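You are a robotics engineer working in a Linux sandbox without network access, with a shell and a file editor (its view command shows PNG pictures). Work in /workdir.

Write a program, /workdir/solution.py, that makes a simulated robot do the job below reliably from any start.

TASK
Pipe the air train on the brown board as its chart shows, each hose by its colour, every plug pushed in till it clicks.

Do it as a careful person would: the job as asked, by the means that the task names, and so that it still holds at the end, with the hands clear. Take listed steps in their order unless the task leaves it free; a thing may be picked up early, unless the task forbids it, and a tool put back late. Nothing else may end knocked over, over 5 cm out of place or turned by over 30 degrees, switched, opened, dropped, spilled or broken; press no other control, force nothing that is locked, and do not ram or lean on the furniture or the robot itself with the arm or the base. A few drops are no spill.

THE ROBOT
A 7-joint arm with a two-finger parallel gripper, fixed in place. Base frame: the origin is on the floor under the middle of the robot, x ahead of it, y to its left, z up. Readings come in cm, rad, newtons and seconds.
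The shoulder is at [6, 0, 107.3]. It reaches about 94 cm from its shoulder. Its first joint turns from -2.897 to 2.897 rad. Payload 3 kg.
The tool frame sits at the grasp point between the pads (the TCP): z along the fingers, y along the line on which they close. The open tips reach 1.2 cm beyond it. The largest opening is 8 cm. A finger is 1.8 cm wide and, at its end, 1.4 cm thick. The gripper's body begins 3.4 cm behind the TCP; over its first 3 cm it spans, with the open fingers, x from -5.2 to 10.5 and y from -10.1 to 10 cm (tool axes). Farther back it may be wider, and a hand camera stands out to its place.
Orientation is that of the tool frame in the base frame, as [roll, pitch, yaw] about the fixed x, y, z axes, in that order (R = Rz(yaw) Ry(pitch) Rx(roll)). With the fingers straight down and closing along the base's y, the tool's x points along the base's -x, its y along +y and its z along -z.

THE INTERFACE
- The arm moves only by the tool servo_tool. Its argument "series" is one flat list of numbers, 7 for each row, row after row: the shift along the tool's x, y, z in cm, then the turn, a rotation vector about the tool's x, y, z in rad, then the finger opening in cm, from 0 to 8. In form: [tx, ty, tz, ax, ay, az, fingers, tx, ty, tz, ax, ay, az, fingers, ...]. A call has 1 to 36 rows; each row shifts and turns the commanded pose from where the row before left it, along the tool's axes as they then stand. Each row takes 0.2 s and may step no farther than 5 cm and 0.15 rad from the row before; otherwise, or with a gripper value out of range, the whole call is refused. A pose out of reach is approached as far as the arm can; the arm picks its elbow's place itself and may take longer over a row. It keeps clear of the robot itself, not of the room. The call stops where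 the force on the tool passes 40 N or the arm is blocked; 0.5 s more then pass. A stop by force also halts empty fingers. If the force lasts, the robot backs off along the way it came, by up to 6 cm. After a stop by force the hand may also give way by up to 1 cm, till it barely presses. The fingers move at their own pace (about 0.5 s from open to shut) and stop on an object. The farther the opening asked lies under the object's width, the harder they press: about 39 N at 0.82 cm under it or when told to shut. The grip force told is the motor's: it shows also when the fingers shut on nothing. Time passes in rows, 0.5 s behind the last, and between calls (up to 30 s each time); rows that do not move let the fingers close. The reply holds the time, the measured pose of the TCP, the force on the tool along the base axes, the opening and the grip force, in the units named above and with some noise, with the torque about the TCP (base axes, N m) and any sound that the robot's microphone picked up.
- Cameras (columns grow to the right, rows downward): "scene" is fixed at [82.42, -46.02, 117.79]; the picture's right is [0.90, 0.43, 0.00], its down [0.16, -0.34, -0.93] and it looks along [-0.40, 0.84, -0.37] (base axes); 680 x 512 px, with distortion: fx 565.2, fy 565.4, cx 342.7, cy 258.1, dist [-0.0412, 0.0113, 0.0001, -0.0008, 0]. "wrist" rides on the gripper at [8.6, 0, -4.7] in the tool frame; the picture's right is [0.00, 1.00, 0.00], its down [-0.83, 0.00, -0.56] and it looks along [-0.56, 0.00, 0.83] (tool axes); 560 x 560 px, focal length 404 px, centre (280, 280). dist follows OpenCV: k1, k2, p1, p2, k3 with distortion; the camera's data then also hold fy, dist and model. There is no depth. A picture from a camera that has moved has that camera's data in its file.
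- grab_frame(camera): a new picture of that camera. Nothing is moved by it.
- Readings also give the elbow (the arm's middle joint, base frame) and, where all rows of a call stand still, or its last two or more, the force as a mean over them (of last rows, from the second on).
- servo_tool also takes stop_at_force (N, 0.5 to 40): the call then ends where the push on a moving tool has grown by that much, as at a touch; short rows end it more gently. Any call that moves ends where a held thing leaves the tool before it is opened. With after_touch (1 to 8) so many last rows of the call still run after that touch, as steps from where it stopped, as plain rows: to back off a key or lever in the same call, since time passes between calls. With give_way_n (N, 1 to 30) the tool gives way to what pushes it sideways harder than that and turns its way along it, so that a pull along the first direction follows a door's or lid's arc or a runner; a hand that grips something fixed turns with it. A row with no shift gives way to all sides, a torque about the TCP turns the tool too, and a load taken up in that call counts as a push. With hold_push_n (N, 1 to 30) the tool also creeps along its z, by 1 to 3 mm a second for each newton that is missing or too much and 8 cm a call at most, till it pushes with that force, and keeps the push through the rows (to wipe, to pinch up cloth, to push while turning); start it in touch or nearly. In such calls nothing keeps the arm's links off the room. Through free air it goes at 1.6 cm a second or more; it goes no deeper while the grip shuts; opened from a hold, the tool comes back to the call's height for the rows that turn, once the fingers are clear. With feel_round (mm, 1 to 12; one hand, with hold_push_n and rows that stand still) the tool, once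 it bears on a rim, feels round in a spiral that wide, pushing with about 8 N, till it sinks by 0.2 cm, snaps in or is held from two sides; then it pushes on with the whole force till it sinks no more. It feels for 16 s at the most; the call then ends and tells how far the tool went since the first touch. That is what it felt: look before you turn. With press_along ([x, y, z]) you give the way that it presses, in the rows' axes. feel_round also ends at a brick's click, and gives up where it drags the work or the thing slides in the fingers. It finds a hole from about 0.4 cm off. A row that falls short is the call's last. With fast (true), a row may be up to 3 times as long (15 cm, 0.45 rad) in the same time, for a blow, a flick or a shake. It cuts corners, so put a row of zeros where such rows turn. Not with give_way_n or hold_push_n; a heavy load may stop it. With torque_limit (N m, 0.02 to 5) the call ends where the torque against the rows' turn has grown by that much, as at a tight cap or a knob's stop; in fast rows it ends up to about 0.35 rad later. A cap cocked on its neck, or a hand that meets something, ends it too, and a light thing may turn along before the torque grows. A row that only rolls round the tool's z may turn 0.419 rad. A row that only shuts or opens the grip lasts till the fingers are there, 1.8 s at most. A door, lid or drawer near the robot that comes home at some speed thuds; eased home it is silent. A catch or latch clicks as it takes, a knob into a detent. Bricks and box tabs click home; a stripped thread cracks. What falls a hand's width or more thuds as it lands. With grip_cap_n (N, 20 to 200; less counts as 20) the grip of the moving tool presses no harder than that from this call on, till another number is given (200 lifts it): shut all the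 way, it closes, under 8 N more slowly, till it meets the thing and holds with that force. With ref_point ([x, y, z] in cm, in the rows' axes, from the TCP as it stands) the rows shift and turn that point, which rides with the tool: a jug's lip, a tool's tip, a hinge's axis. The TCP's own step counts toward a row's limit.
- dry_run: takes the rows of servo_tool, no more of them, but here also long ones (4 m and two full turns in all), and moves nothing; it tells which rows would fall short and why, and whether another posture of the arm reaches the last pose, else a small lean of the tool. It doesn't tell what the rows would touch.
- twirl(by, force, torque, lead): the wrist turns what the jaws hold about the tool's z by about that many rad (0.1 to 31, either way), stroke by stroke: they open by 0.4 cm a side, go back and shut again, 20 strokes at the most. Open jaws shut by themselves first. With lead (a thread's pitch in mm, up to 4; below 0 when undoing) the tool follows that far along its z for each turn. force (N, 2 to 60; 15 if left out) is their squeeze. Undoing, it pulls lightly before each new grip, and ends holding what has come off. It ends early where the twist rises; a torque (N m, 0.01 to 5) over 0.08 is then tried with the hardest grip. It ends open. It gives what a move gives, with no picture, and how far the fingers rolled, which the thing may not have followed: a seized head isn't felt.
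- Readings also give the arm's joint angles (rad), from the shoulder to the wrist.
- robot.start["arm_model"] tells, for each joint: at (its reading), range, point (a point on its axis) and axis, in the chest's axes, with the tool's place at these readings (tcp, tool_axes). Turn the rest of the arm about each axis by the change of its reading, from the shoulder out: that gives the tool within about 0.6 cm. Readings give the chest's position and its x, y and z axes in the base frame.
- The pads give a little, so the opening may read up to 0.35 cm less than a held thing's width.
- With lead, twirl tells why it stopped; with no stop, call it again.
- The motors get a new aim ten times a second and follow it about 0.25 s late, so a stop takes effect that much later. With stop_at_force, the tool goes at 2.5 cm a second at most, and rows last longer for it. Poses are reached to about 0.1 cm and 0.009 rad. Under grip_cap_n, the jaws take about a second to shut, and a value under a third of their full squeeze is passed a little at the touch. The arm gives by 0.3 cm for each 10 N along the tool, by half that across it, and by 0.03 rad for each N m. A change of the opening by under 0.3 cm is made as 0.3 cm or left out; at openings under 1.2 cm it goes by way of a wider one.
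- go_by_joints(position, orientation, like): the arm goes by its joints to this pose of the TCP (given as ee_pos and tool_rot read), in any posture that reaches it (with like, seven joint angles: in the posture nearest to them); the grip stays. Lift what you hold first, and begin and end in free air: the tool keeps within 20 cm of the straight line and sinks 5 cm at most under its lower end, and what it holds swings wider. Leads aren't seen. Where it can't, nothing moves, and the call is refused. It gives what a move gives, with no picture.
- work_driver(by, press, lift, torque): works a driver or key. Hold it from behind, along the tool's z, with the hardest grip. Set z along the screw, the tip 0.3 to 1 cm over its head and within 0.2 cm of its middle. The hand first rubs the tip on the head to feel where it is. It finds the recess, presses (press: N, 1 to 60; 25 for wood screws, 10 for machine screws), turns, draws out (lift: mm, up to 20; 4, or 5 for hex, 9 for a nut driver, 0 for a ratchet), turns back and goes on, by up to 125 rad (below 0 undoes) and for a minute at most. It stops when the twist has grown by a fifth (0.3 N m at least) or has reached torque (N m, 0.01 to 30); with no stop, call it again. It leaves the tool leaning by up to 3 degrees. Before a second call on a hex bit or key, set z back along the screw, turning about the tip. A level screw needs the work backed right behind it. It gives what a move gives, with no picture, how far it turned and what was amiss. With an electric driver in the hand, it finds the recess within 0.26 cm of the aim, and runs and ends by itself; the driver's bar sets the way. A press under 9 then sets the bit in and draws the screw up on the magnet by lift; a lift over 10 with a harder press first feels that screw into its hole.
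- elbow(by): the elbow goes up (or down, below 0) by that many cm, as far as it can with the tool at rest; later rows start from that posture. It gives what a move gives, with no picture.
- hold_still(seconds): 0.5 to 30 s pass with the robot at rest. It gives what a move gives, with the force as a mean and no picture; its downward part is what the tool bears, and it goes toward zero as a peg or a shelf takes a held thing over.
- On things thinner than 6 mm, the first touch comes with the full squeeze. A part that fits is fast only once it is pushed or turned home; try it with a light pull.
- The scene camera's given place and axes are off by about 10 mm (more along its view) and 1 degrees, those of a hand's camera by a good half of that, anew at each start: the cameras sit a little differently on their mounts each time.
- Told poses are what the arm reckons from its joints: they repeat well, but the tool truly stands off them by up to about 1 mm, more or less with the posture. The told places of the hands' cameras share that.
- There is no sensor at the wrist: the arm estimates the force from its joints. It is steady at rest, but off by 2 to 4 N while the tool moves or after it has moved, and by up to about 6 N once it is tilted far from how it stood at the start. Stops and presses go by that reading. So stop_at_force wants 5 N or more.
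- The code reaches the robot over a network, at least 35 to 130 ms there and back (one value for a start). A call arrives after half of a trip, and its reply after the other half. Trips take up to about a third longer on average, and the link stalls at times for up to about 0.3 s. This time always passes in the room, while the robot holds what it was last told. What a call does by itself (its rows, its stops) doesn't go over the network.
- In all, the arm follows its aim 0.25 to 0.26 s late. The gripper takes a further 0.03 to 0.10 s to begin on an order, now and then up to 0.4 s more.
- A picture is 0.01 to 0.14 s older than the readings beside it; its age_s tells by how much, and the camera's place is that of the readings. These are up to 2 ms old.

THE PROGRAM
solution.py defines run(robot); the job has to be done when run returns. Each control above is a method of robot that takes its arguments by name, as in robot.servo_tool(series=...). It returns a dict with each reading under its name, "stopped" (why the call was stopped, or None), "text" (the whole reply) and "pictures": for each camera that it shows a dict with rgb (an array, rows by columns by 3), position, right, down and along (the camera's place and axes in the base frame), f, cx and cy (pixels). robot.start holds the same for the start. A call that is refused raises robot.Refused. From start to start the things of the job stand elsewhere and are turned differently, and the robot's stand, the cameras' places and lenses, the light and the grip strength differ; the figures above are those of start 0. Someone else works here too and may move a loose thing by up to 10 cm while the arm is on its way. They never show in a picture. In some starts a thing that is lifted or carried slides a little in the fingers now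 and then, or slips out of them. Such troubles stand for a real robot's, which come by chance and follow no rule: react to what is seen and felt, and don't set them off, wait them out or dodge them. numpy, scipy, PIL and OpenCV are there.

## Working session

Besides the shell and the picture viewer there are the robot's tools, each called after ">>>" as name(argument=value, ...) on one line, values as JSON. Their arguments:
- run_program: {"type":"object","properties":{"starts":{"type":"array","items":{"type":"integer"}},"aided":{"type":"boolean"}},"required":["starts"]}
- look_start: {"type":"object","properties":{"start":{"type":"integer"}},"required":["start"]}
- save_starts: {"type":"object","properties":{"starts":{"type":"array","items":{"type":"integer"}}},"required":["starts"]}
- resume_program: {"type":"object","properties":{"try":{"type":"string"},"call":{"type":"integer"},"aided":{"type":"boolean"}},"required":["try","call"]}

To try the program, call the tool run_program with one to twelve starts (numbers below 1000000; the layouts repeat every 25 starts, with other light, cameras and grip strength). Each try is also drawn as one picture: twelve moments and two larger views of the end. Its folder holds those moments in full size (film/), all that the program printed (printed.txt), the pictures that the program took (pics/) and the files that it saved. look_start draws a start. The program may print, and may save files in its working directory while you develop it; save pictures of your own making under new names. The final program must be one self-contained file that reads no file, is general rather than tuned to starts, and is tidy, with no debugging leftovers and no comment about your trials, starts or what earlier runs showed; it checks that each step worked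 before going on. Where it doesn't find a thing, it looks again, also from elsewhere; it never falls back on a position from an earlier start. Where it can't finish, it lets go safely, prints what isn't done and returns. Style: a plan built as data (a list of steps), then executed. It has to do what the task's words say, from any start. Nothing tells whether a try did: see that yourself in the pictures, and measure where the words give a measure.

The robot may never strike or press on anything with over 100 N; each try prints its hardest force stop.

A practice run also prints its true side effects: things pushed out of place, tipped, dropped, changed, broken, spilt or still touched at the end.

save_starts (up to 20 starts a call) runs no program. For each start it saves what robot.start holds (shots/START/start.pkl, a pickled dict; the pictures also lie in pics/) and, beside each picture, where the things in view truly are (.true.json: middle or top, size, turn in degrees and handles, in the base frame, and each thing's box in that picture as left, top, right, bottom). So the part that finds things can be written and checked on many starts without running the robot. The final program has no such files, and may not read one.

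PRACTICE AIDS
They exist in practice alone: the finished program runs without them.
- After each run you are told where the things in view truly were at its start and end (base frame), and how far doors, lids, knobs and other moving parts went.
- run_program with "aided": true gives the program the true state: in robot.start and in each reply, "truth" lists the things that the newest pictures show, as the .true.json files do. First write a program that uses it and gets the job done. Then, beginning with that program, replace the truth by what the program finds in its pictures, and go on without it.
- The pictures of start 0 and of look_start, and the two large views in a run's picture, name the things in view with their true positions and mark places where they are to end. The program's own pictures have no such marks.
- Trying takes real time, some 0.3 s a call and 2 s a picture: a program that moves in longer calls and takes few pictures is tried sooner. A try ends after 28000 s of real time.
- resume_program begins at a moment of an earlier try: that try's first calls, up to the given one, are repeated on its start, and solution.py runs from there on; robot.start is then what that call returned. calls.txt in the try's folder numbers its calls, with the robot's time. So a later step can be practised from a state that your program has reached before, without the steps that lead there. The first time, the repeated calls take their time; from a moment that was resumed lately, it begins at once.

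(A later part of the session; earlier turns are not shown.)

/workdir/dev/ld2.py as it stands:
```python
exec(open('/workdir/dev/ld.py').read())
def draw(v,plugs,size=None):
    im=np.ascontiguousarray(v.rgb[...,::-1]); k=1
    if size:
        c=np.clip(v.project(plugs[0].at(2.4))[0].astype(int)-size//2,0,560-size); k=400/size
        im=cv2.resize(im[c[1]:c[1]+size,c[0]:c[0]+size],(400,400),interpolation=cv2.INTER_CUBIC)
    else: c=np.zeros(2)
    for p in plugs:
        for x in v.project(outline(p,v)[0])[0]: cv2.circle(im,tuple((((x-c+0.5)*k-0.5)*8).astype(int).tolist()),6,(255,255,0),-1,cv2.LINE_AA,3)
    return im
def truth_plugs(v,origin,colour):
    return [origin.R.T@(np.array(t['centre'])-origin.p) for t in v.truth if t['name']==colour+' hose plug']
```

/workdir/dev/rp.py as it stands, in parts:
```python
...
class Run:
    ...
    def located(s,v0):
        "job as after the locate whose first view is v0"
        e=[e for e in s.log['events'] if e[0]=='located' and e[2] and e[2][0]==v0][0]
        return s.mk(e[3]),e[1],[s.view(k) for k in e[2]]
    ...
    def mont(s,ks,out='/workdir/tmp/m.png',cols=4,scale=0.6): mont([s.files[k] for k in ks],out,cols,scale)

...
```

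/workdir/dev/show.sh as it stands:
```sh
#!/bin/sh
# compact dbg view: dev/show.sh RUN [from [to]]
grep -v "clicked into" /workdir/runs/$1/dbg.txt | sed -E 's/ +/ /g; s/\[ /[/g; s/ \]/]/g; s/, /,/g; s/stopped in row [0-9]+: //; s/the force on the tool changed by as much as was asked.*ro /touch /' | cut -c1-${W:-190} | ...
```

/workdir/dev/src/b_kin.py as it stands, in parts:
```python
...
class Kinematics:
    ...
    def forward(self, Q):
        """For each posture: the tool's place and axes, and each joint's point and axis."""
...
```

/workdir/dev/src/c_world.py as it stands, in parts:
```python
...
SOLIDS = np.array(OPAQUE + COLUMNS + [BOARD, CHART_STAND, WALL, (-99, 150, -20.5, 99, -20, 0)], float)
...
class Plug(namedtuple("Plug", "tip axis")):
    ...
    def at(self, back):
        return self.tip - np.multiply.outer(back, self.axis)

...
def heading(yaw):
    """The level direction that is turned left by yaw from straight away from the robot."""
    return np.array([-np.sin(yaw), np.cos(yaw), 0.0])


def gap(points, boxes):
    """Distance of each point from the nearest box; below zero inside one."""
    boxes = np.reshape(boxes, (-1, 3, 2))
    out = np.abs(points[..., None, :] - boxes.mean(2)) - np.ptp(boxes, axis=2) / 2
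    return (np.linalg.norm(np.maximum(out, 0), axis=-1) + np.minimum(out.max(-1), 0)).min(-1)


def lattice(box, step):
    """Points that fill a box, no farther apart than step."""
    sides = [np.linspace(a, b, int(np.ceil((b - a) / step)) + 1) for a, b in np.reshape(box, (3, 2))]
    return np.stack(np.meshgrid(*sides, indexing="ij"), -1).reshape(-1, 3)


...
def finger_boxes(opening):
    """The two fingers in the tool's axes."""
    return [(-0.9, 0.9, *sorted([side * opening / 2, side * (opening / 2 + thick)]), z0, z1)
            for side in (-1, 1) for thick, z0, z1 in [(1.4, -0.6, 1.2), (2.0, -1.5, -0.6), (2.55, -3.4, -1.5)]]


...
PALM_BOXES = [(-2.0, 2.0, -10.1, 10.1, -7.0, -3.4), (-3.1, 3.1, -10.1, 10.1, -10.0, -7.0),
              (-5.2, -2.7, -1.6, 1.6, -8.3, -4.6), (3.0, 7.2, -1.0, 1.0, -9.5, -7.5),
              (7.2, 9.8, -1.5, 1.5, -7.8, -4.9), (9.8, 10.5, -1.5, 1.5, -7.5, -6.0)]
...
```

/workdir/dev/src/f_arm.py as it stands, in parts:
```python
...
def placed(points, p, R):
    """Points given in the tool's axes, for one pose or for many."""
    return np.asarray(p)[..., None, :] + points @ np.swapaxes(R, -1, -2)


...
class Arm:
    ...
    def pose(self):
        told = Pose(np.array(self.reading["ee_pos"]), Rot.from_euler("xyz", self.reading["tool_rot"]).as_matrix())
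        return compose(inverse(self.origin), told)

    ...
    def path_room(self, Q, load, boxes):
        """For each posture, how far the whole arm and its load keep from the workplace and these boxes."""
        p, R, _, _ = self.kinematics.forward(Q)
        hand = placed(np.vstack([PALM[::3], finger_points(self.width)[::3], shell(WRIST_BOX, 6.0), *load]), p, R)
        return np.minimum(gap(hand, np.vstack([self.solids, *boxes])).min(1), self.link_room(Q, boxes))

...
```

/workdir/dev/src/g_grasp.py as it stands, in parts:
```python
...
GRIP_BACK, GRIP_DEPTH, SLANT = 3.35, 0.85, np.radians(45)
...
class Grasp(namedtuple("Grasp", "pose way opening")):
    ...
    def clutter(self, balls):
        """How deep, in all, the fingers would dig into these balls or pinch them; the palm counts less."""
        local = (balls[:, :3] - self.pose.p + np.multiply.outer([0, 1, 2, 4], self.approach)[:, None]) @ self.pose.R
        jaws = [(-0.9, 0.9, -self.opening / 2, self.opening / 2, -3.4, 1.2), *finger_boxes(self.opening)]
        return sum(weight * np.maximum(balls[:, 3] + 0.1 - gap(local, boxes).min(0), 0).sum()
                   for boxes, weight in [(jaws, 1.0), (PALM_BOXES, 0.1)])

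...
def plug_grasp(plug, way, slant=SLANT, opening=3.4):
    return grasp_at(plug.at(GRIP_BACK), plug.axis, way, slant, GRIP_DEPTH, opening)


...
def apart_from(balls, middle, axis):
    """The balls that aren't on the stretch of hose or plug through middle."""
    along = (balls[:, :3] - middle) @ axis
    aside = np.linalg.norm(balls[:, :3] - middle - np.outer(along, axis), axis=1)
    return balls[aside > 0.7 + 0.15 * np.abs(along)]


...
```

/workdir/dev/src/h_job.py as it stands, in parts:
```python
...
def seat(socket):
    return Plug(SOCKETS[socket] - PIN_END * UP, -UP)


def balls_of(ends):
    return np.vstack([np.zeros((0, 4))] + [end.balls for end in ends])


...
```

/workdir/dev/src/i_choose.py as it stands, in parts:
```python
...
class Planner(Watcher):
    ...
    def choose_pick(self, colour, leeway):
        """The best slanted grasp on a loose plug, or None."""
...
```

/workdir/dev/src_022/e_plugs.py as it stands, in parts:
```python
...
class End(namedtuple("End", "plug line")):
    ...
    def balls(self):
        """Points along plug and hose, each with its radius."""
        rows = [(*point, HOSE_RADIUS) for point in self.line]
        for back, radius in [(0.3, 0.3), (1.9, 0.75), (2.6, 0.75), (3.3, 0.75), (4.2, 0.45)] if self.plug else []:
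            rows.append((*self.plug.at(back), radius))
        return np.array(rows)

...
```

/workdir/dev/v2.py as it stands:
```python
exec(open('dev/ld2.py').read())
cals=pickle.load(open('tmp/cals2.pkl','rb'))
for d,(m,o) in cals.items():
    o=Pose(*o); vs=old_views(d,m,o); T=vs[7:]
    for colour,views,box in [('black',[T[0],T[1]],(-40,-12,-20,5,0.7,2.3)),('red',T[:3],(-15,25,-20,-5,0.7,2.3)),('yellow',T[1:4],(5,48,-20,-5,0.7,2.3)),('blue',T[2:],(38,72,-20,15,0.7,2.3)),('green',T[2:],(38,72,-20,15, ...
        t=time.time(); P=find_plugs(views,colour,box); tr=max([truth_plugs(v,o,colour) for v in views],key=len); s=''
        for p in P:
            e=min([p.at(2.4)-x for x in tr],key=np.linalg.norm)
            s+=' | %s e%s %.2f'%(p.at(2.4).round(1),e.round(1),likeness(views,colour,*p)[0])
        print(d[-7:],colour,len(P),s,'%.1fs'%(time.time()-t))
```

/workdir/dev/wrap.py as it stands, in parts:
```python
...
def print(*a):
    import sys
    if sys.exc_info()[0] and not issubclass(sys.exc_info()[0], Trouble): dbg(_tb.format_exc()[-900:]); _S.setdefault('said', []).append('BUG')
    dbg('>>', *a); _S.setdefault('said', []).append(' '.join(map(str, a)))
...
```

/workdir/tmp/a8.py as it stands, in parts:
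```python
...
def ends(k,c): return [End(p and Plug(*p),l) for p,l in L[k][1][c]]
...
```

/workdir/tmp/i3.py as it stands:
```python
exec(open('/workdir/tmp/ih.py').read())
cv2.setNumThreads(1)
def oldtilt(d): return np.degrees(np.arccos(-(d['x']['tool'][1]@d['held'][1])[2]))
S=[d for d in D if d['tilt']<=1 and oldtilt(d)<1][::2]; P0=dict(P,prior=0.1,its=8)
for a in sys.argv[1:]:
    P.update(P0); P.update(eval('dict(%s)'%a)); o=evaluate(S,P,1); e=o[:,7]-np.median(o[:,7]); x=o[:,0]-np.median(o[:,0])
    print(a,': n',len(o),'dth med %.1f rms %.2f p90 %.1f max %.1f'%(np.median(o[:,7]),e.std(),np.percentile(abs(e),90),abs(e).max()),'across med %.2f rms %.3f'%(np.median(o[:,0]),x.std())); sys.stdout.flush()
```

```bash
cd /workdir; sed -i "s/'across med %.2f rms %.3f'%(np.median(o\[:,0\]),x.std())/'across med %.2f rms %.3f old %.2f rms %.3f diff rms %.3f along %.2f'%(np.median(o[:,0]),x.std(),np.median(o[:,6]),o[:,6].std(),(o[:,0]-o[:,6]).std(),np.median(o[:,2]))/; s/P0=dict(P,prior=0.1,its=8)/P0=dict(P,prior=0.1,its=8,wn=0.8)/" tmp/i3.py
export OMP_NUM_THREADS=1; python tmp/i3.py "" "back=3.70" "back=3.76" "tip=0.03" "tip=0.03,back=3.70" "tip=0.03,back=3.70,floor=0.2,c=0.02" "tip=0.03,back=3.70,near=1.46" > tmp/a0.txt & python tmp/i3.py  "tip=0.03,back=3.70,near=1.42" "tip=0.03,back=3.70,front=1.44" "tip=0.03,back=3.70,root=1.38" "tip=0.03,back=3.70,blur=0.6" "tip=0.03,back=3.70,c=0.1" "tip=0.03,back=3.70,pin=0.265" "tip=0.03,back=3.70,pin=0.285" > tmp/a1.txt; wait; cat tmp/a0.txt tmp/a1.txt
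```

```text
 : n 71 dth med 1.9 rms 1.39 p90 2.3 max 4.9 across med -0.06 rms 0.091 old 0.03 rms 0.128 diff rms 0.123 along -0.04
back=3.70 : n 71 dth med 2.1 rms 1.53 p90 2.7 max 4.6 across med 0.03 rms 0.090 old 0.03 rms 0.127 diff rms 0.119 along -0.03
back=3.76 : n 71 dth med 1.7 rms 1.32 p90 2.4 max 3.4 across med -0.15 rms 0.083 old 0.03 rms 0.128 diff rms 0.122 along -0.04
tip=0.03 : n 71 dth med 1.5 rms 1.34 p90 2.5 max 4.2 across med -0.03 rms 0.080 old 0.03 rms 0.129 diff rms 0.115 along -0.03
tip=0.03,back=3.70 : n 71 dth med 1.7 rms 1.24 p90 2.2 max 3.6 across med 0.06 rms 0.084 old 0.03 rms 0.129 diff rms 0.118 along -0.03
tip=0.03,back=3.70,floor=0.2,c=0.02 : n 71 dth med 1.7 rms 1.29 p90 2.2 max 3.5 across med 0.07 rms 0.082 old 0.03 rms 0.128 diff rms 0.117 along -0.03
tip=0.03,back=3.70,near=1.46 : n 71 dth med 2.4 rms 1.19 p90 1.9 max 3.7 across med 0.07 rms 0.084 old 0.03 rms 0.127 diff rms 0.116 along -0.03
tip=0.03,back=3.70,near=1.42 : n 71 dth med 1.3 rms 1.44 p90 2.2 max 3.8 across med 0.05 rms 0.082 old 0.03 rms 0.129 diff rms 0.120 along -0.03
tip=0.03,back=3.70,front=1.44 : n 71 dth med 0.9 rms 1.69 p90 3.2 max 4.0 across med 0.08 rms 0.080 old 0.03 rms 0.128 diff rms 0.116 along -0.01
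tip=0.03,back=3.70,root=1.38 : n 71 dth med 1.6 rms 1.39 p90 2.4 max 4.2 across med 0.04 rms 0.079 old 0.03 rms 0.128 diff rms 0.112 along -0.03
tip=0.03,back=3.70,blur=0.6 : n 71 dth med 1.6 rms 1.36 p90 2.1 max 4.8 across med 0.07 rms 0.088 old 0.03 rms 0.128 diff rms 0.119 along -0.03
tip=0.03,back=3.70,c=0.1 : n 71 dth med 1.6 rms 1.25 p90 2.2 max 3.6 across med 0.05 rms 0.084 old 0.03 rms 0.129 diff rms 0.118 along -0.03
tip=0.03,back=3.70,pin=0.265 : n 71 dth med 1.7 rms 1.25 p90 2.2 max 3.6 across med 0.06 rms 0.084 old 0.03 rms 0.129 diff rms 0.118 along -0.03
tip=0.03,back=3.70,pin=0.285 : n 71 dth med 1.7 rms 1.25 p90 2.2 max 3.7 across med 0.05 rms 0.084 old 0.03 rms 0.128 diff rms 0.118 along -0.03
```

```bash
cd /workdir; W=170 dev/show.sh 024_start11 | grep -v refused | grep -v '^ ' | grep -v ' held ' | head -75
```

```text
[34 #29 v9] board [31.61 46.86 73.98] shoulder [15.04 -51.25 33.33] mount [-0.54 -0.06 0.66]
[69 #57 v17] survey {'red': [(True,38),(True,38)],'yellow': [(True,38),(True,38)],'green': [(True,38),(True,38)],'blue': [(True,38),(True,38)],'black': [(True,38)]} set()
[102 #67 v20] located red [17,18,19] (([5.8,-8.6,0.8],[1.0,-0.03,-0.02]),38,[-6.2,-5.9]) (([4.8,-13.4,0.8],[1.0,-0.02,-0.04]),38,[6.0,-6.7]) err [0.2,0.2]
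[102 #67 v20] pick [4.84 -13.35 0.84] way [-0.04 0.11 -0.99] skew 0 slant 45 3.4 room 0.5 hose 1.09 FOAM IN -40 [6.04 0. -6.74] 1s
[146 #87 v22] other posture [1.23 0.02 -0.52 2.53 2.55 -0.11 -2.25] [0.46 0.01 0.25 2.53 2.56 -0.11 -2.27]
[177 #102 v24] into FOAM IN depths [0.02 0.93 0.92 1.43] off [0.03 -0.47]
[201 #119 v27] located red [24,25,26] (([30.4,-3.0,5.6],[-0.16,0.16,-0.97]),14,np.False_) err [0.1]
[201 #119 v27] UNPLUG
[224 #129 v27] ! servo_tool ['heard: pop'] [0.3,-0.9,-2.3] w 1.4
[236 #134 v27] ! go_by_joints ['heard: thud'] [2.3,0.3,-0.4] w 1.4
[242 #137 v27] laid down [2.44 -15.1 6.23]
[256 #149 v30] located red [27,28,29] (([7.7,-15.3,0.7],[1.0,-0.03,-0.01]),38,[8.5,-9.7]) (([10.8,-9.1,0.8],[0.99,-0.12,-0.01]),38,[-7.0,-6.1]) err [0.1,0.1]
[256 #149 v30] MOVE arc 18 [-9.14 -7.39 0.32] z [0.22 0.36 -0.91] by [4.09 -18.42 -0.] turn 54 top 6 3s
[273 #156 v31] ! servo_tool [] touch [0.6,-0.5,0.3] w 1.95
[275 #156 v31] >> pipe the red hose: the open hand stopped short of its grasp
[293 #170 v34] located red [31,32,33] (([7.7,-15.3,0.8],[1.0,-0.03,-0.02]),38,[8.5,-9.6]) (([10.8,-9.1,0.8],[0.99,-0.12,-0.01]),38,[-7.1,-6.1]) err [0.1,0.1]
[293 #170 v34] MOVE arc 19 [-9.56 -8.32 0.32] z [0.11 0.41 -0.91] by [5.11 -18.54 -0.] turn 54 top 6 3s
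[342 #199 v38] located red [35,36,37] (([10.5,-16.5,0.9],[0.57,0.82,0.05]),38,[7.2,-10.9]) (([8.9,-11.8,0.8],[0.74,0.67,-0.01]),38,[-6.7,-5.3]) err [0.2,0.2]
[342 #199 v38] pick [8.87 -11.85 0.82] way [-0.01 -0.01 -1.] skew 0 slant 45 3.4 room 1.0 hose 0.60 FOAM IN 50 [-6.68 0. -5.31] 1s
[383 #226 v42] into FOAM IN depths [0.44 1.43] off [0.05 0.07]
[409 #244 v45] located red [42,43,44] (([21.3,-3.5,5.5],[0.33,0.3,-0.89]),38,np.False_) err [0.2]
[409 #244 v45] UNPLUG
[428 #253 v45] ! servo_tool ['heard: pop'] [-0.2,0.0,-2.4] w 1.41
[443 #260 v45] laid down [47.58 -15.37 6.17]
[457 #271 v48] located red [45,46,47] (([42.4,-15.5,0.9],[-1.0,-0.02,-0.06]),38,[-7.8,-8.0]) (([43.4,-8.3,2.3],[-1.0,-0.08,0.04]),38,[8.5,-8.8]) err [0.3,0.2]
[457 #271 v48] pick [42.44 -15.53 0.92] way [0.06 0. -1.] skew 0 slant 45 3.4 room 1.1 hose 0.66 FOAM IN 20 [-7.81 0. -7.98] 0s
[502 #298 v52] into FOAM IN depths [0.43 1.43] off [-0.03 0.08]
[529 #316 v55] located red [52,53,54] (([20.8,-3.9,6.0],[0.41,0.06,-0.91]),38,np.False_) err [0.1]
[529 #316 v55] UNPLUG
[543 #322 v55] ! servo_tool ['heard: pop'] [0.4,-1.0,-2.5] w 1.4
[560 #330 v55] laid down [47.61 -15.74 6.2]
[572 #341 v58] located red [55,56,57] (([43.7,-7.9,2.4],[-1.0,-0.01,0.05]),38,[8.5,-8.7]) (([42.4,-15.9,0.9],[-1.0,-0.01,-0.05]),38,[-8.0,-8.2]) err [0.4,0.3] truth [[42.
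[572 #341 v58] pick [42.41 -15.86 0.9] way [0.05 0. -1.] skew 0 slant 45 3.4 room 1.1 hose 0.64 FLOW OUT 50 [-8.03 0. -8.16] 0s
[623 #372 v62] into FLOW OUT depths [0.11 0.87 0.87 1.43] off [0.07 0.2]
[623 #373 v62] ! servo_tool [] the force on the tool passed its limit at 43 N (the readings are from after the stop); the c [1.2,-1.7,-0.4] w 2.11
[646 #387 v65] located red [62,63,64] (([-0.7,-3.8,3.7],[0.3,0.34,-0.89]),14,np.False_) err [0.2]
[646 #387 v65] UNPLUG
[664 #395 v65] ! servo_tool [] the force on the tool passed its limit at 40 N (the readings are from after the stop); the c [-0.6,-1.4,-1.0] w 2.23
[666 #396 v65] ! servo_tool [] touch [-1.3,1.2,2.7] w 2.23
[668 #396 v65] >> pipe the red hose: the open hand stopped short of its grasp
[690 #412 v68] located red [65,66,67] (([-0.6,-3.9,3.8],[0.29,0.34,-0.89]),14,np.False_) err [0.2]
[690 #412 v68] UNPLUG
[710 #421 v68] ! servo_tool [] the force on the tool passed its limit at 40 N (the readings are from after the stop); the c [-1.0,-1.0,-0.8] w 2.17
[712 #422 v68] ! servo_tool [] touch [-1.7,-1.2,1.3] w 2.16
[714 #422 v68] >> pipe the red hose: the open hand stopped short of its grasp
[737 #438 v71] located red [68,69,70] (([-0.6,-3.9,3.8],[0.29,0.34,-0.89]),14,np.False_) err [0.2]
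[737 #438 v71] UNPLUG
[755 #445 v71] ! servo_tool [] the force on the tool passed its limit at 40 N (the readings are from after the stop); the c [-0.4,-0.6,-1.3] w 2.16
[757 #446 v71] ! servo_tool [] the force on the tool passed its limit at 40 N (the readings are from after the stop); the c [-0.9,0.4,-1.1] w 2.16
[758 #446 v71] >> pipe the red hose: the open hand stopped short of its grasp
[781 #462 v74] located red [71,72,73] (([-0.7,-3.9,3.8],[0.3,0.34,-0.89]),14,np.False_) err [0.2]
[781 #462 v74] UNPLUG
[797 #469 v74] ! servo_tool [] the force on the tool passed its limit at 40 N (the readings are from after the stop); the c [1.6,-1.8,-1.9] w 2.16
[800 #470 v74] ! servo_tool [] touch [-2.2,-0.3,4.3] w 2.14
[801 #470 v74] >> pipe the red hose: the open hand stopped short of its grasp
[819 #484 v77] located yellow [74,75,76] (([16.4,-14.0,0.8],[-0.95,-0.31,-0.03]),38,[-4.6,-4.1]) (([15.7,-9.5,0.9],[-0.95,-0.32,-0.04]),38,[6.6,-8.3]) err [0.2,0.2]
[819 #484 v77] MOVE arc -2 [16.67 -13.94 0.85] z [0.43 0.14 -0.89] by [-17.95 -2.56 0.] turn -6 top 6 2s
[841 #494 v78] >> pipe the yellow hose: the arm finds no clear way to its next pose
[863 #511 v81] located yellow [78,79,80] (([16.4,-14.1,0.8],[-0.96,-0.29,-0.04]),38,[-4.5,-4.1]) (([15.6,-9.5,0.8],[-0.96,-0.28,-0.04]),38,[6.6,-8.1]) err [0.2,0.2]
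[863 #511 v81] MOVE arc -2 [16.7 -14.02 0.84] z [0.44 0.13 -0.89] by [-6.44 -2.92 0.] turn -0 top 6 2s
[883 #520 v82] >> pipe the yellow hose: the arm finds no clear way to its next pose
[904 #536 v85] located yellow [82,83,84] (([16.4,-14.2,0.8],[-0.97,-0.25,-0.04]),38,[-4.5,-4.7]) (([15.6,-9.4,0.8],[-0.97,-0.23,-0.04]),38,[6.7,-7.7]) err [0.2,0.2]
[904 #536 v85] MOVE arc -2 [16.64 -14.16 0.83] z [0.44 0.11 -0.89] by [-6.49 -2.81 0.] turn 0 top 6 2s
[922 #544 v86] >> pipe the yellow hose: the arm finds no clear way to its next pose
[942 #560 v89] located yellow [86,87,88] (([16.4,-14.4,0.8],[-0.98,-0.21,-0.03]),38,[-4.8,-4.7]) (([15.7,-9.4,0.9],[-0.98,-0.19,-0.04]),38,[6.9,-7.5]) err [0.2,0.3]
[942 #560 v89] pick [16.4 -14.39 0.85] way [0.01 0.11 -0.99] skew 8 slant 45 3.4 room 0.9 hose 1.07 FOAM OUT 50 [-4.81 0. -4.68] 1s
[1005 #594 v93] into FOAM OUT depths [0. 0.78 0.74 0.84 0.86 1.52] off [0.14 -0.6]
[1021 #607 v96] located yellow [93,94,95] (([26.0,-3.9,9.1],[-0.15,-0.19,0.97]),13,np.False_) err [1.0] truth [[29.6,0.1,12.1],[26.1,-3.6,8.1]]
[1021 #607 v96] UNPLUG
[1041 #617 v96] ! servo_tool ['heard: pop'] [0.5,-0.7,-2.6] w 1.4
[1056 #624 v96] laid down [47.6 -14.72 6.2]
[1069 #635 v99] located yellow [96,97,98] (([44.8,-4.9,1.4],[-0.95,0.31,-0.04]),38,[8.5,-8.5]) (([42.6,-14.9,0.9],[-1.0,-0.03,-0.06]),38,[-6.8,-6.1]) err [0.2,0.3]
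[1069 #635 v99] pick [42.61 -14.92 0.94] way [0.06 0. -1.] skew 0 slant 45 3.4 room 1.1 hose 1.07 FOAM OUT 50 [-6.82 0. -6.15] 0s
[1116 #665 v103] into FOAM OUT depths [0.47 1.38] off [0.1 0.03]
[1135 #679 v106] located yellow [103,104,105] (([26.2,-3.8,8.5],[-0.2,-0.25,0.95]),12,np.False_) err [0.4] truth [[29.6,0.1,12.1],[26.3,-3.6,8.1]]
```

```bash
cd /workdir; cat tmp/v2.py; cat > tmp/q1.py <<'E'
exec(open('/workdir/dev/rp.py').read())
np.set_printoptions(precision=2,suppress=True,linewidth=200)
R=Run('024_start11'); R.mont([61,62,63,64],cols=4,scale=0.75)
g=plug_grasp(seat('FLOW OUT'),heading(np.radians(50)),SLANT,2.2)
for b in finger_boxes(2.2)+PALM_BOXES:
    P=placed(lattice(b,0.15),*g.pose); G=gap(P,SOLIDS); print(np.array(b),G.min().round(2),P[G.argmin()])
E
python tmp/q1.py
```

```text
exec(open('/workdir/dev/rp.py').read())
def draw(v,boxes,scale=1.2):
    im=cv2.resize(v.rgb[...,::-1].copy(),None,fx=scale,fy=scale,interpolation=cv2.INTER_CUBIC)
    for b in boxes:
        c=lattice(b,999)
        for i,j in combinations(range(len(c)),2):
            if (np.abs(c[i]-c[j])>1e-6).sum()==1:
                uv,d=v.project(np.linspace(c[i],c[j],40)); uv=(uv[d>3]+0.5)*scale-0.5
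                if len(uv)>1: cv2.polylines(im,[np.round(uv).astype(np.int32)],False,(0,255,0),1)
    return im
if __name__=='__main__':
    R=Run('022_start4'); R2=Run('022_start10')
    a=draw(R.view(24),[BOARD]+OPAQUE); b=draw(R2.view(87),[BOARD]+OPAQUE+COLUMNS)
    cv2.imwrite('/workdir/tmp/m.png',np.hstack([a,b]))
    R.mont([15,16,63,64,65,92,93,94],out='/workdir/tmp/m2.png',cols=4,scale=0.6)
[-0.9  0.9 -2.5 -1.1 -0.6  1.2] 0.17 [ 6.79  0.76 11.23]
[-0.9  0.9 -3.1 -1.1 -1.5 -0.6] 0.24 [ 7.26  1.15 11.34]
[-0.9   0.9  -3.65 -1.1  -3.4  -1.5 ] 0.87 [ 8.1   1.16 11.97]
[-0.9  0.9  1.1  2.5 -0.6  1.2] 0.47 [ 3.58 -1.25 10.07]
[-0.9  0.9  1.1  3.1 -1.5 -0.6] 1.74 [ 4.56 -2.07 11.34]
[-0.9   0.9   1.1   3.65 -3.4  -1.5 ] 2.01 [ 5.28 -2.68 12.28]
[ -2.    2.  -10.1  10.1  -7.   -3.4] 0.45 [11.7   6.55 15.37]
[ -3.1   3.1 -10.1  10.1 -10.   -7. ] 1.58 [13.06  5.42 18.69]
[-5.2 -2.7 -1.6  1.6 -8.3 -4.6] 5.63 [ 6.51 -0.18 16.71]
[ 3.   7.2 -1.   1.  -9.5 -7.5] 3.1 [12.27 -5.8  12.79]
[ 7.2  9.8 -1.5  1.5 -7.8 -4.9] 1.7 [11.97 -4.9   9.92]
[ 9.8 10.5 -1.5  1.5 -7.5 -6. ] 3.38 [13.97 -6.58  8.86]
```

View /workdir/tmp/m.png

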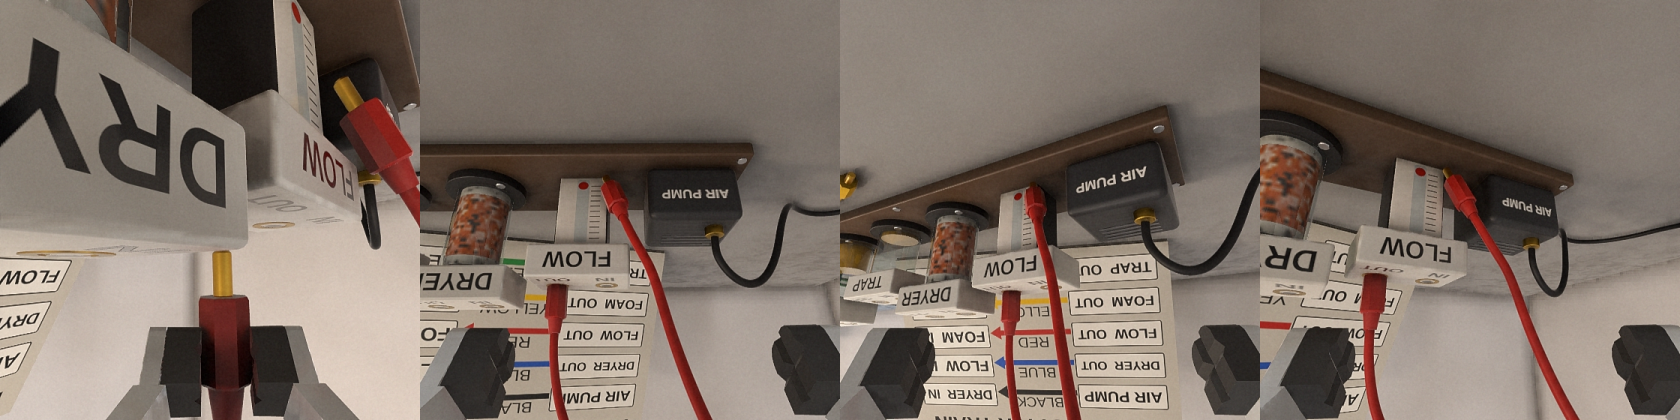

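```bash
cd /workdir; W=230 dev/show.sh 024_start11 | grep -v refused | grep -v '^ ' | grep -B3 -A1 '! go_by_joints' | tail -n +6 | cut -c1-230; grep -h "other posture" runs/024_*/dbg.txt | sed -E 's/ +/ /g' | cut -c1-150; cat > tmp/q2.py <<'E'
exec(open('/workdir/dev/rp.py').read())
np.set_printoptions(precision=2,suppress=True,linewidth=200)
R=Run('024_start11'); j=R.located(17)[0]; K=j.arm.kinematics
for n,(q0,kw,q) in enumerate(R.log['joints']):
    if q is None or q0 is None: continue
    p=K.forward(np.array(q))[0][0]; g=j.arm.origin.R.T@(np.array(kw['position'])-j.arm.origin.p)
    if np.linalg.norm(p-g)>1:
        print(n,np.array(q0),np.array(kw['like']),np.array(q),'from',K.forward(np.array(q0))[0][0],'goal',g,'at',p,'room',j.arm.path_room(np.linspace(q0,q,4),(),[]),'z',K.forward(np.array(q))[1][0][:,2])
E
python tmp/q2.py
```

```text
--
[1552 #938 v144] located green [141,142,143] (([41.9,-0.5,4.9],[-0.21,0.05,-0.98]),38,np.False_) err [0.2]
[1552 #938 v144] pick [41.91 -0.46 4.86] way [-0.62 0.77 0.18] skew 0 slant 45 2.4 room 0.2 hose 0.36 TRAP OUT -30 2s
[1576 #954 v146] other posture [0.93 -0.14 -0.56 2.78 -1.2 0.63 -3.05] [0.87 -0.06 -0.5 2.68 -0.84 0.72 -3.]
[1576 #954 v146] ! go_by_joints [] the force on the tool passed its limit at 52 N (the readings are from after the stop); the commanded pose is n [12.9,3.4,-5.3] w 1.46
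[1578 #954 v146] >> pipe the green hose: a move ended early (the force on the tool passed its limit at 52 N (the readings are from after the stop); the commanded pose is now the measured one)
--
[2341 #1464 v253] located blue [250,251,252] (None,45,None) err [] truth [[12.3,0.1,12.1],[7.0,-0.2,6.2]]
[2341 #1464 v253] UNPLUG
[2362 #1474 v253] ! servo_tool ['heard: pop'] [-1.7,-1.1,-2.3] w 1.4
[2369 #1477 v253] ! go_by_joints [] the held thing left the tool; the commanded pose is now the measured one [0.4,0.5,-2.6] w 0.0
[2371 #1478 v253] ! servo_tool ['heard: thud,thud,thud'] [0.5,0.8,-1.1] w 0.0
--
[2758 #1764 v327] located red [324,325,326] (([10.0,-5.5,2.8],[-0.39,-0.13,-0.91]),38,np.False_) err [0.2]
[2758 #1764 v327] pick [9.98 -5.49 2.8] way [0.05 0.99 -0.16] skew 0 slant 40 3.4 room 0.8 hose 0.72 FOAM IN -40 0s
[2768 #1770 v327] other posture [0.5 -0.01 0.06 2.66 1.13 1.1 -1.16] [0.12 -0.01 0.44 2.65 1.13 1.1 -1.16]
[2794 #1788 v329] ! go_by_joints [] the force on the tool passed its limit at 50 N (the readings are from after the stop); the commanded pose is n [7.5,15.7,-3.6] w 1.44
[2795 #1788 v329] >> check the red hose: a move ended early (the force on the tool passed its limit at 50 N (the readings are from after the stop); the commanded pose is now the measured one)
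--
[2927 #1876 v344] located red [341,342,343] (([16.8,-17.9,1.4],[0.87,-0.1,-0.48]),38,[-3.4,-12.0]) err [0.1]
[2927 #1876 v344] pick [16.83 -17.92 1.41] way [-0.46 0.16 -0.87] skew 0 slant 40 3.4 room 1.2 hose 0.01 FOAM IN -40 1s
[2981 #1911 v348] into FOAM IN depths [0.51 1.48] off [-0.05 0.01]
[2990 #1919 v348] ! go_by_joints ['heard: pop'] [-0.1,0.7,0.0] w 7.99
[3020 #1941 v354] located yellow [351,352,353] (([33.0,-6.4,2.6],[0.12,0.35,-0.93]),16,np.False_) err [0.2]
[3020 #1941 v354] UNPLUG
[3033 #1945 v354] ! go_by_joints ['heard: thud'] [-1.6,-1.2,-1.7] w 2.17
[3036 #1947 v354] ! servo_tool [] touch [-4.9,-0.1,1.0] w 2.16
[ 146 #87 v22] other posture [ 1.23 0.02 -0.52 2.53 2.55 -0.11 -2.25] [ 0.46 0.01 0.25 2.53 2.56 -0.11 -2.27]
[1576 #954 v146] other posture [ 0.93 -0.14 -0.56 2.78 -1.2 0.63 -3.05] [ 0.87 -0.06 -0.5 2.68 -0.84 0.72 -3. ]
[1594 #967 v147] other posture [ 0.97 -0. -0.61 2.64 1.71 0.13 -1.81] [ 0.05 -0. 0.3 2.64 1.69 0.14 -1.8 ]
[2768 #1770 v327] other posture [ 0.5 -0.01 0.06 2.66 1.13 1.1 -1.16] [ 0.12 -0.01 0.44 2.65 1.13 1.1 -1.16]
[ 685 #463 v84] other posture [-0.03 0.01 0.61 2.51 -0.59 0.67 -0.11] [ 0.68 0.01 -0.09 2.51 -0.58 0.67 -0.12]
[ 530 #358 v68] other posture [-0.29 0.01 0.47 2.68 -1.39 -0.24 1.07] [ 0.16 0.01 0.02 2.68 -1.4 -0.25 1.08]
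[1027 #658 v120] other posture [ 0.13 0.41 -0.15 2. 0.58 1.39 0.44] [ 0.17 0.19 -0.06 2.25 0.56 1.14 0.12]
384 [ 0.71 -0.07 -0.45  2.68 -0.49  0.64 -2.68] [ 0.93 -0.14 -0.56  2.78 -1.2   0.63 -3.05] [ 0.87 -0.06 -0.5   2.68 -0.84  0.72 -3.  ] from [ 36.36 -18.04  15.01] goal [ 33.15 -17.85  14.84] at [ 34.99 -17.36  14.82] room [8.63 9.86 8.3  6.98] z [ 0.42 -0.2  -0.89]
627 [ 0.26 -0.21 -0.01  2.67  0.76  0.9  -0.9 ] [ 0.1   0.27 -0.15  2.16  0.51  1.31  0.08] [ 0.09  0.2  -0.09  2.22  0.49  1.24  0.02] from [ 28.19 -14.25  21.09] goal [ 43.31 -14.97  17.25] at [ 41.3  -14.17  18.11] room [13.5  12.94 11.39 10.79] z [-0.59  0.01 -0.81]
760 [ 0.28 -0.1   0.65  2.69 -0.76  1.08 -3.07] [ 0.04 -0.18  0.83  2.81 -1.12  0.94 -3.24] [ 0.14 -0.05  0.78  2.65 -0.87  1.15 -3.08] from [ 21.16 -17.46  17.04] goal [ 25.24 -17.82  16.85] at [ 22.8  -16.67  17.38] room [6.6  6.39 6.19 6.02] z [ 0.75 -0.21 -0.62]
```

```bash
cd /workdir; python - <<'E'
exec(open('/workdir/dev/rp.py').read())
R=Run('024_start14'); R.mont([73,76,81,84,93,96],cols=3,scale=0.8)
E
```

```text
(no output)
```

View /workdir/tmp/m.png

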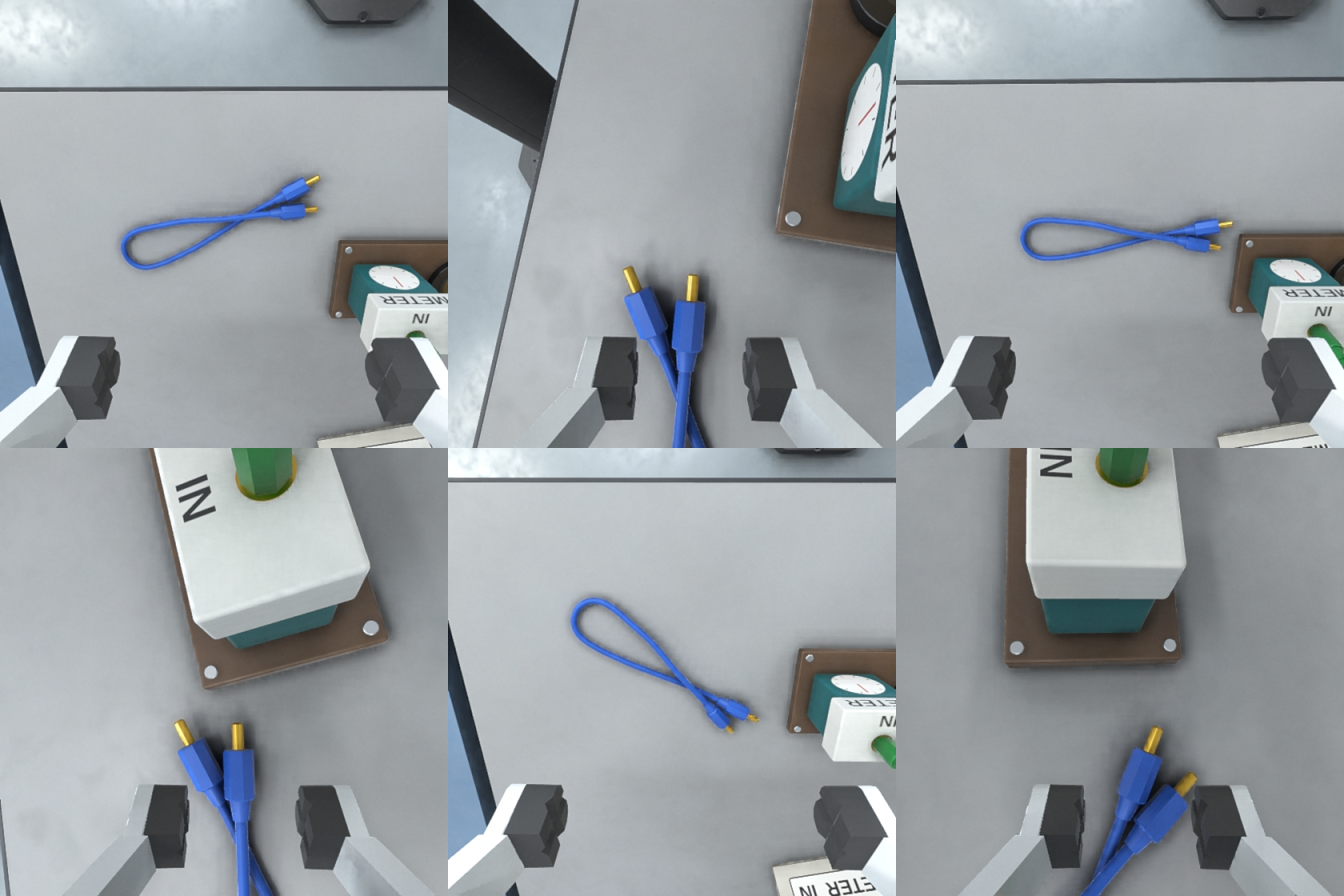

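```bash
cd /workdir; cat > tmp/q3.py <<'E'
exec(open('/workdir/dev/rp.py').read())
np.set_printoptions(precision=2,suppress=True,linewidth=200)
R=Run('024_start14')
for v0 in (73,81,93):
    j,c,vs=R.located(v0); p=j.choose_pick(c,4.6)
    if not p: print('none'); continue
    print([ (e.plug.at(2.4),e.plug.axis) for e in j.ends[c]], p.plug.at(2.4),p.skew)
    b=apart_from(balls_of(j.ends[c]),p.plug.at(2.4),p.plug.axis); print(p.grasp.clutter(b),p.grasp.pose.p)
    for e in j.ends[c]: print((e.balls[-5:,:3]-p.grasp.pose.p)@p.grasp.pose.R)
E
python tmp/q3.py
```

```text
[(array([46.11, -8.89,  0.95]), array([-0.99, -0.07, -0.09])), (array([ 46.  , -11.24,   0.96]), array([-0.81, -0.55,  0.2 ]))] [46.11 -8.89  0.95] -8
0.3406405393746571 [46.96 -8.66  2.17]
[[ 1.34  0.49  2.96]
 [ 0.22  0.27  1.84]
 [-0.27  0.17  1.35]
 [-0.76  0.07  0.86]
 [-1.39 -0.05  0.23]]
[[ 1.53 -2.92  3.29]
 [ 0.33 -2.25  2.47]
 [-0.19 -1.95  2.11]
 [-0.72 -1.66  1.76]
 [-1.39 -1.28  1.3 ]]
[(array([44.4 , -6.51,  0.94]), array([-0.93, -0.27,  0.25])), (array([45.27, -4.58,  0.95]), array([-0.97,  0.22, -0.07]))] [45.27 -4.58  0.95] 0
0.42929397688799487 [46.18 -4.6   2.14]
[[ 1.41 -3.08  3.  ]
 [ 0.24 -2.24  2.3 ]
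 [-0.27 -1.87  1.99]
 [-0.78 -1.5   1.69]
 [-1.43 -1.03  1.29]]
[[ 1.36  0.06  2.98]
 [ 0.23  0.06  1.85]
 [-0.26  0.06  1.35]
 [-0.76  0.06  0.86]
 [-1.4   0.06  0.22]]
[(array([46.64,  1.34,  1.01]), array([-0.88,  0.46,  0.1 ])), (array([48.57,  2.42,  0.79]), array([-0.64,  0.76, -0.05]))] [46.64  1.34  1.01] -24
0.38489466587572807 [47.52  0.79  1.94]
[[ 1.23  1.21  2.7 ]
 [ 0.19  0.56  1.67]
 [-0.26  0.28  1.21]
 [-0.71 -0.01  0.76]
 [-1.29 -0.37  0.18]]
[[-0.92  3.01  1.51]
 [-1.48  1.88  0.52]
 [-1.73  1.38  0.09]
 [-1.97  0.89 -0.34]
 [-2.28  0.25 -0.9 ]]
```

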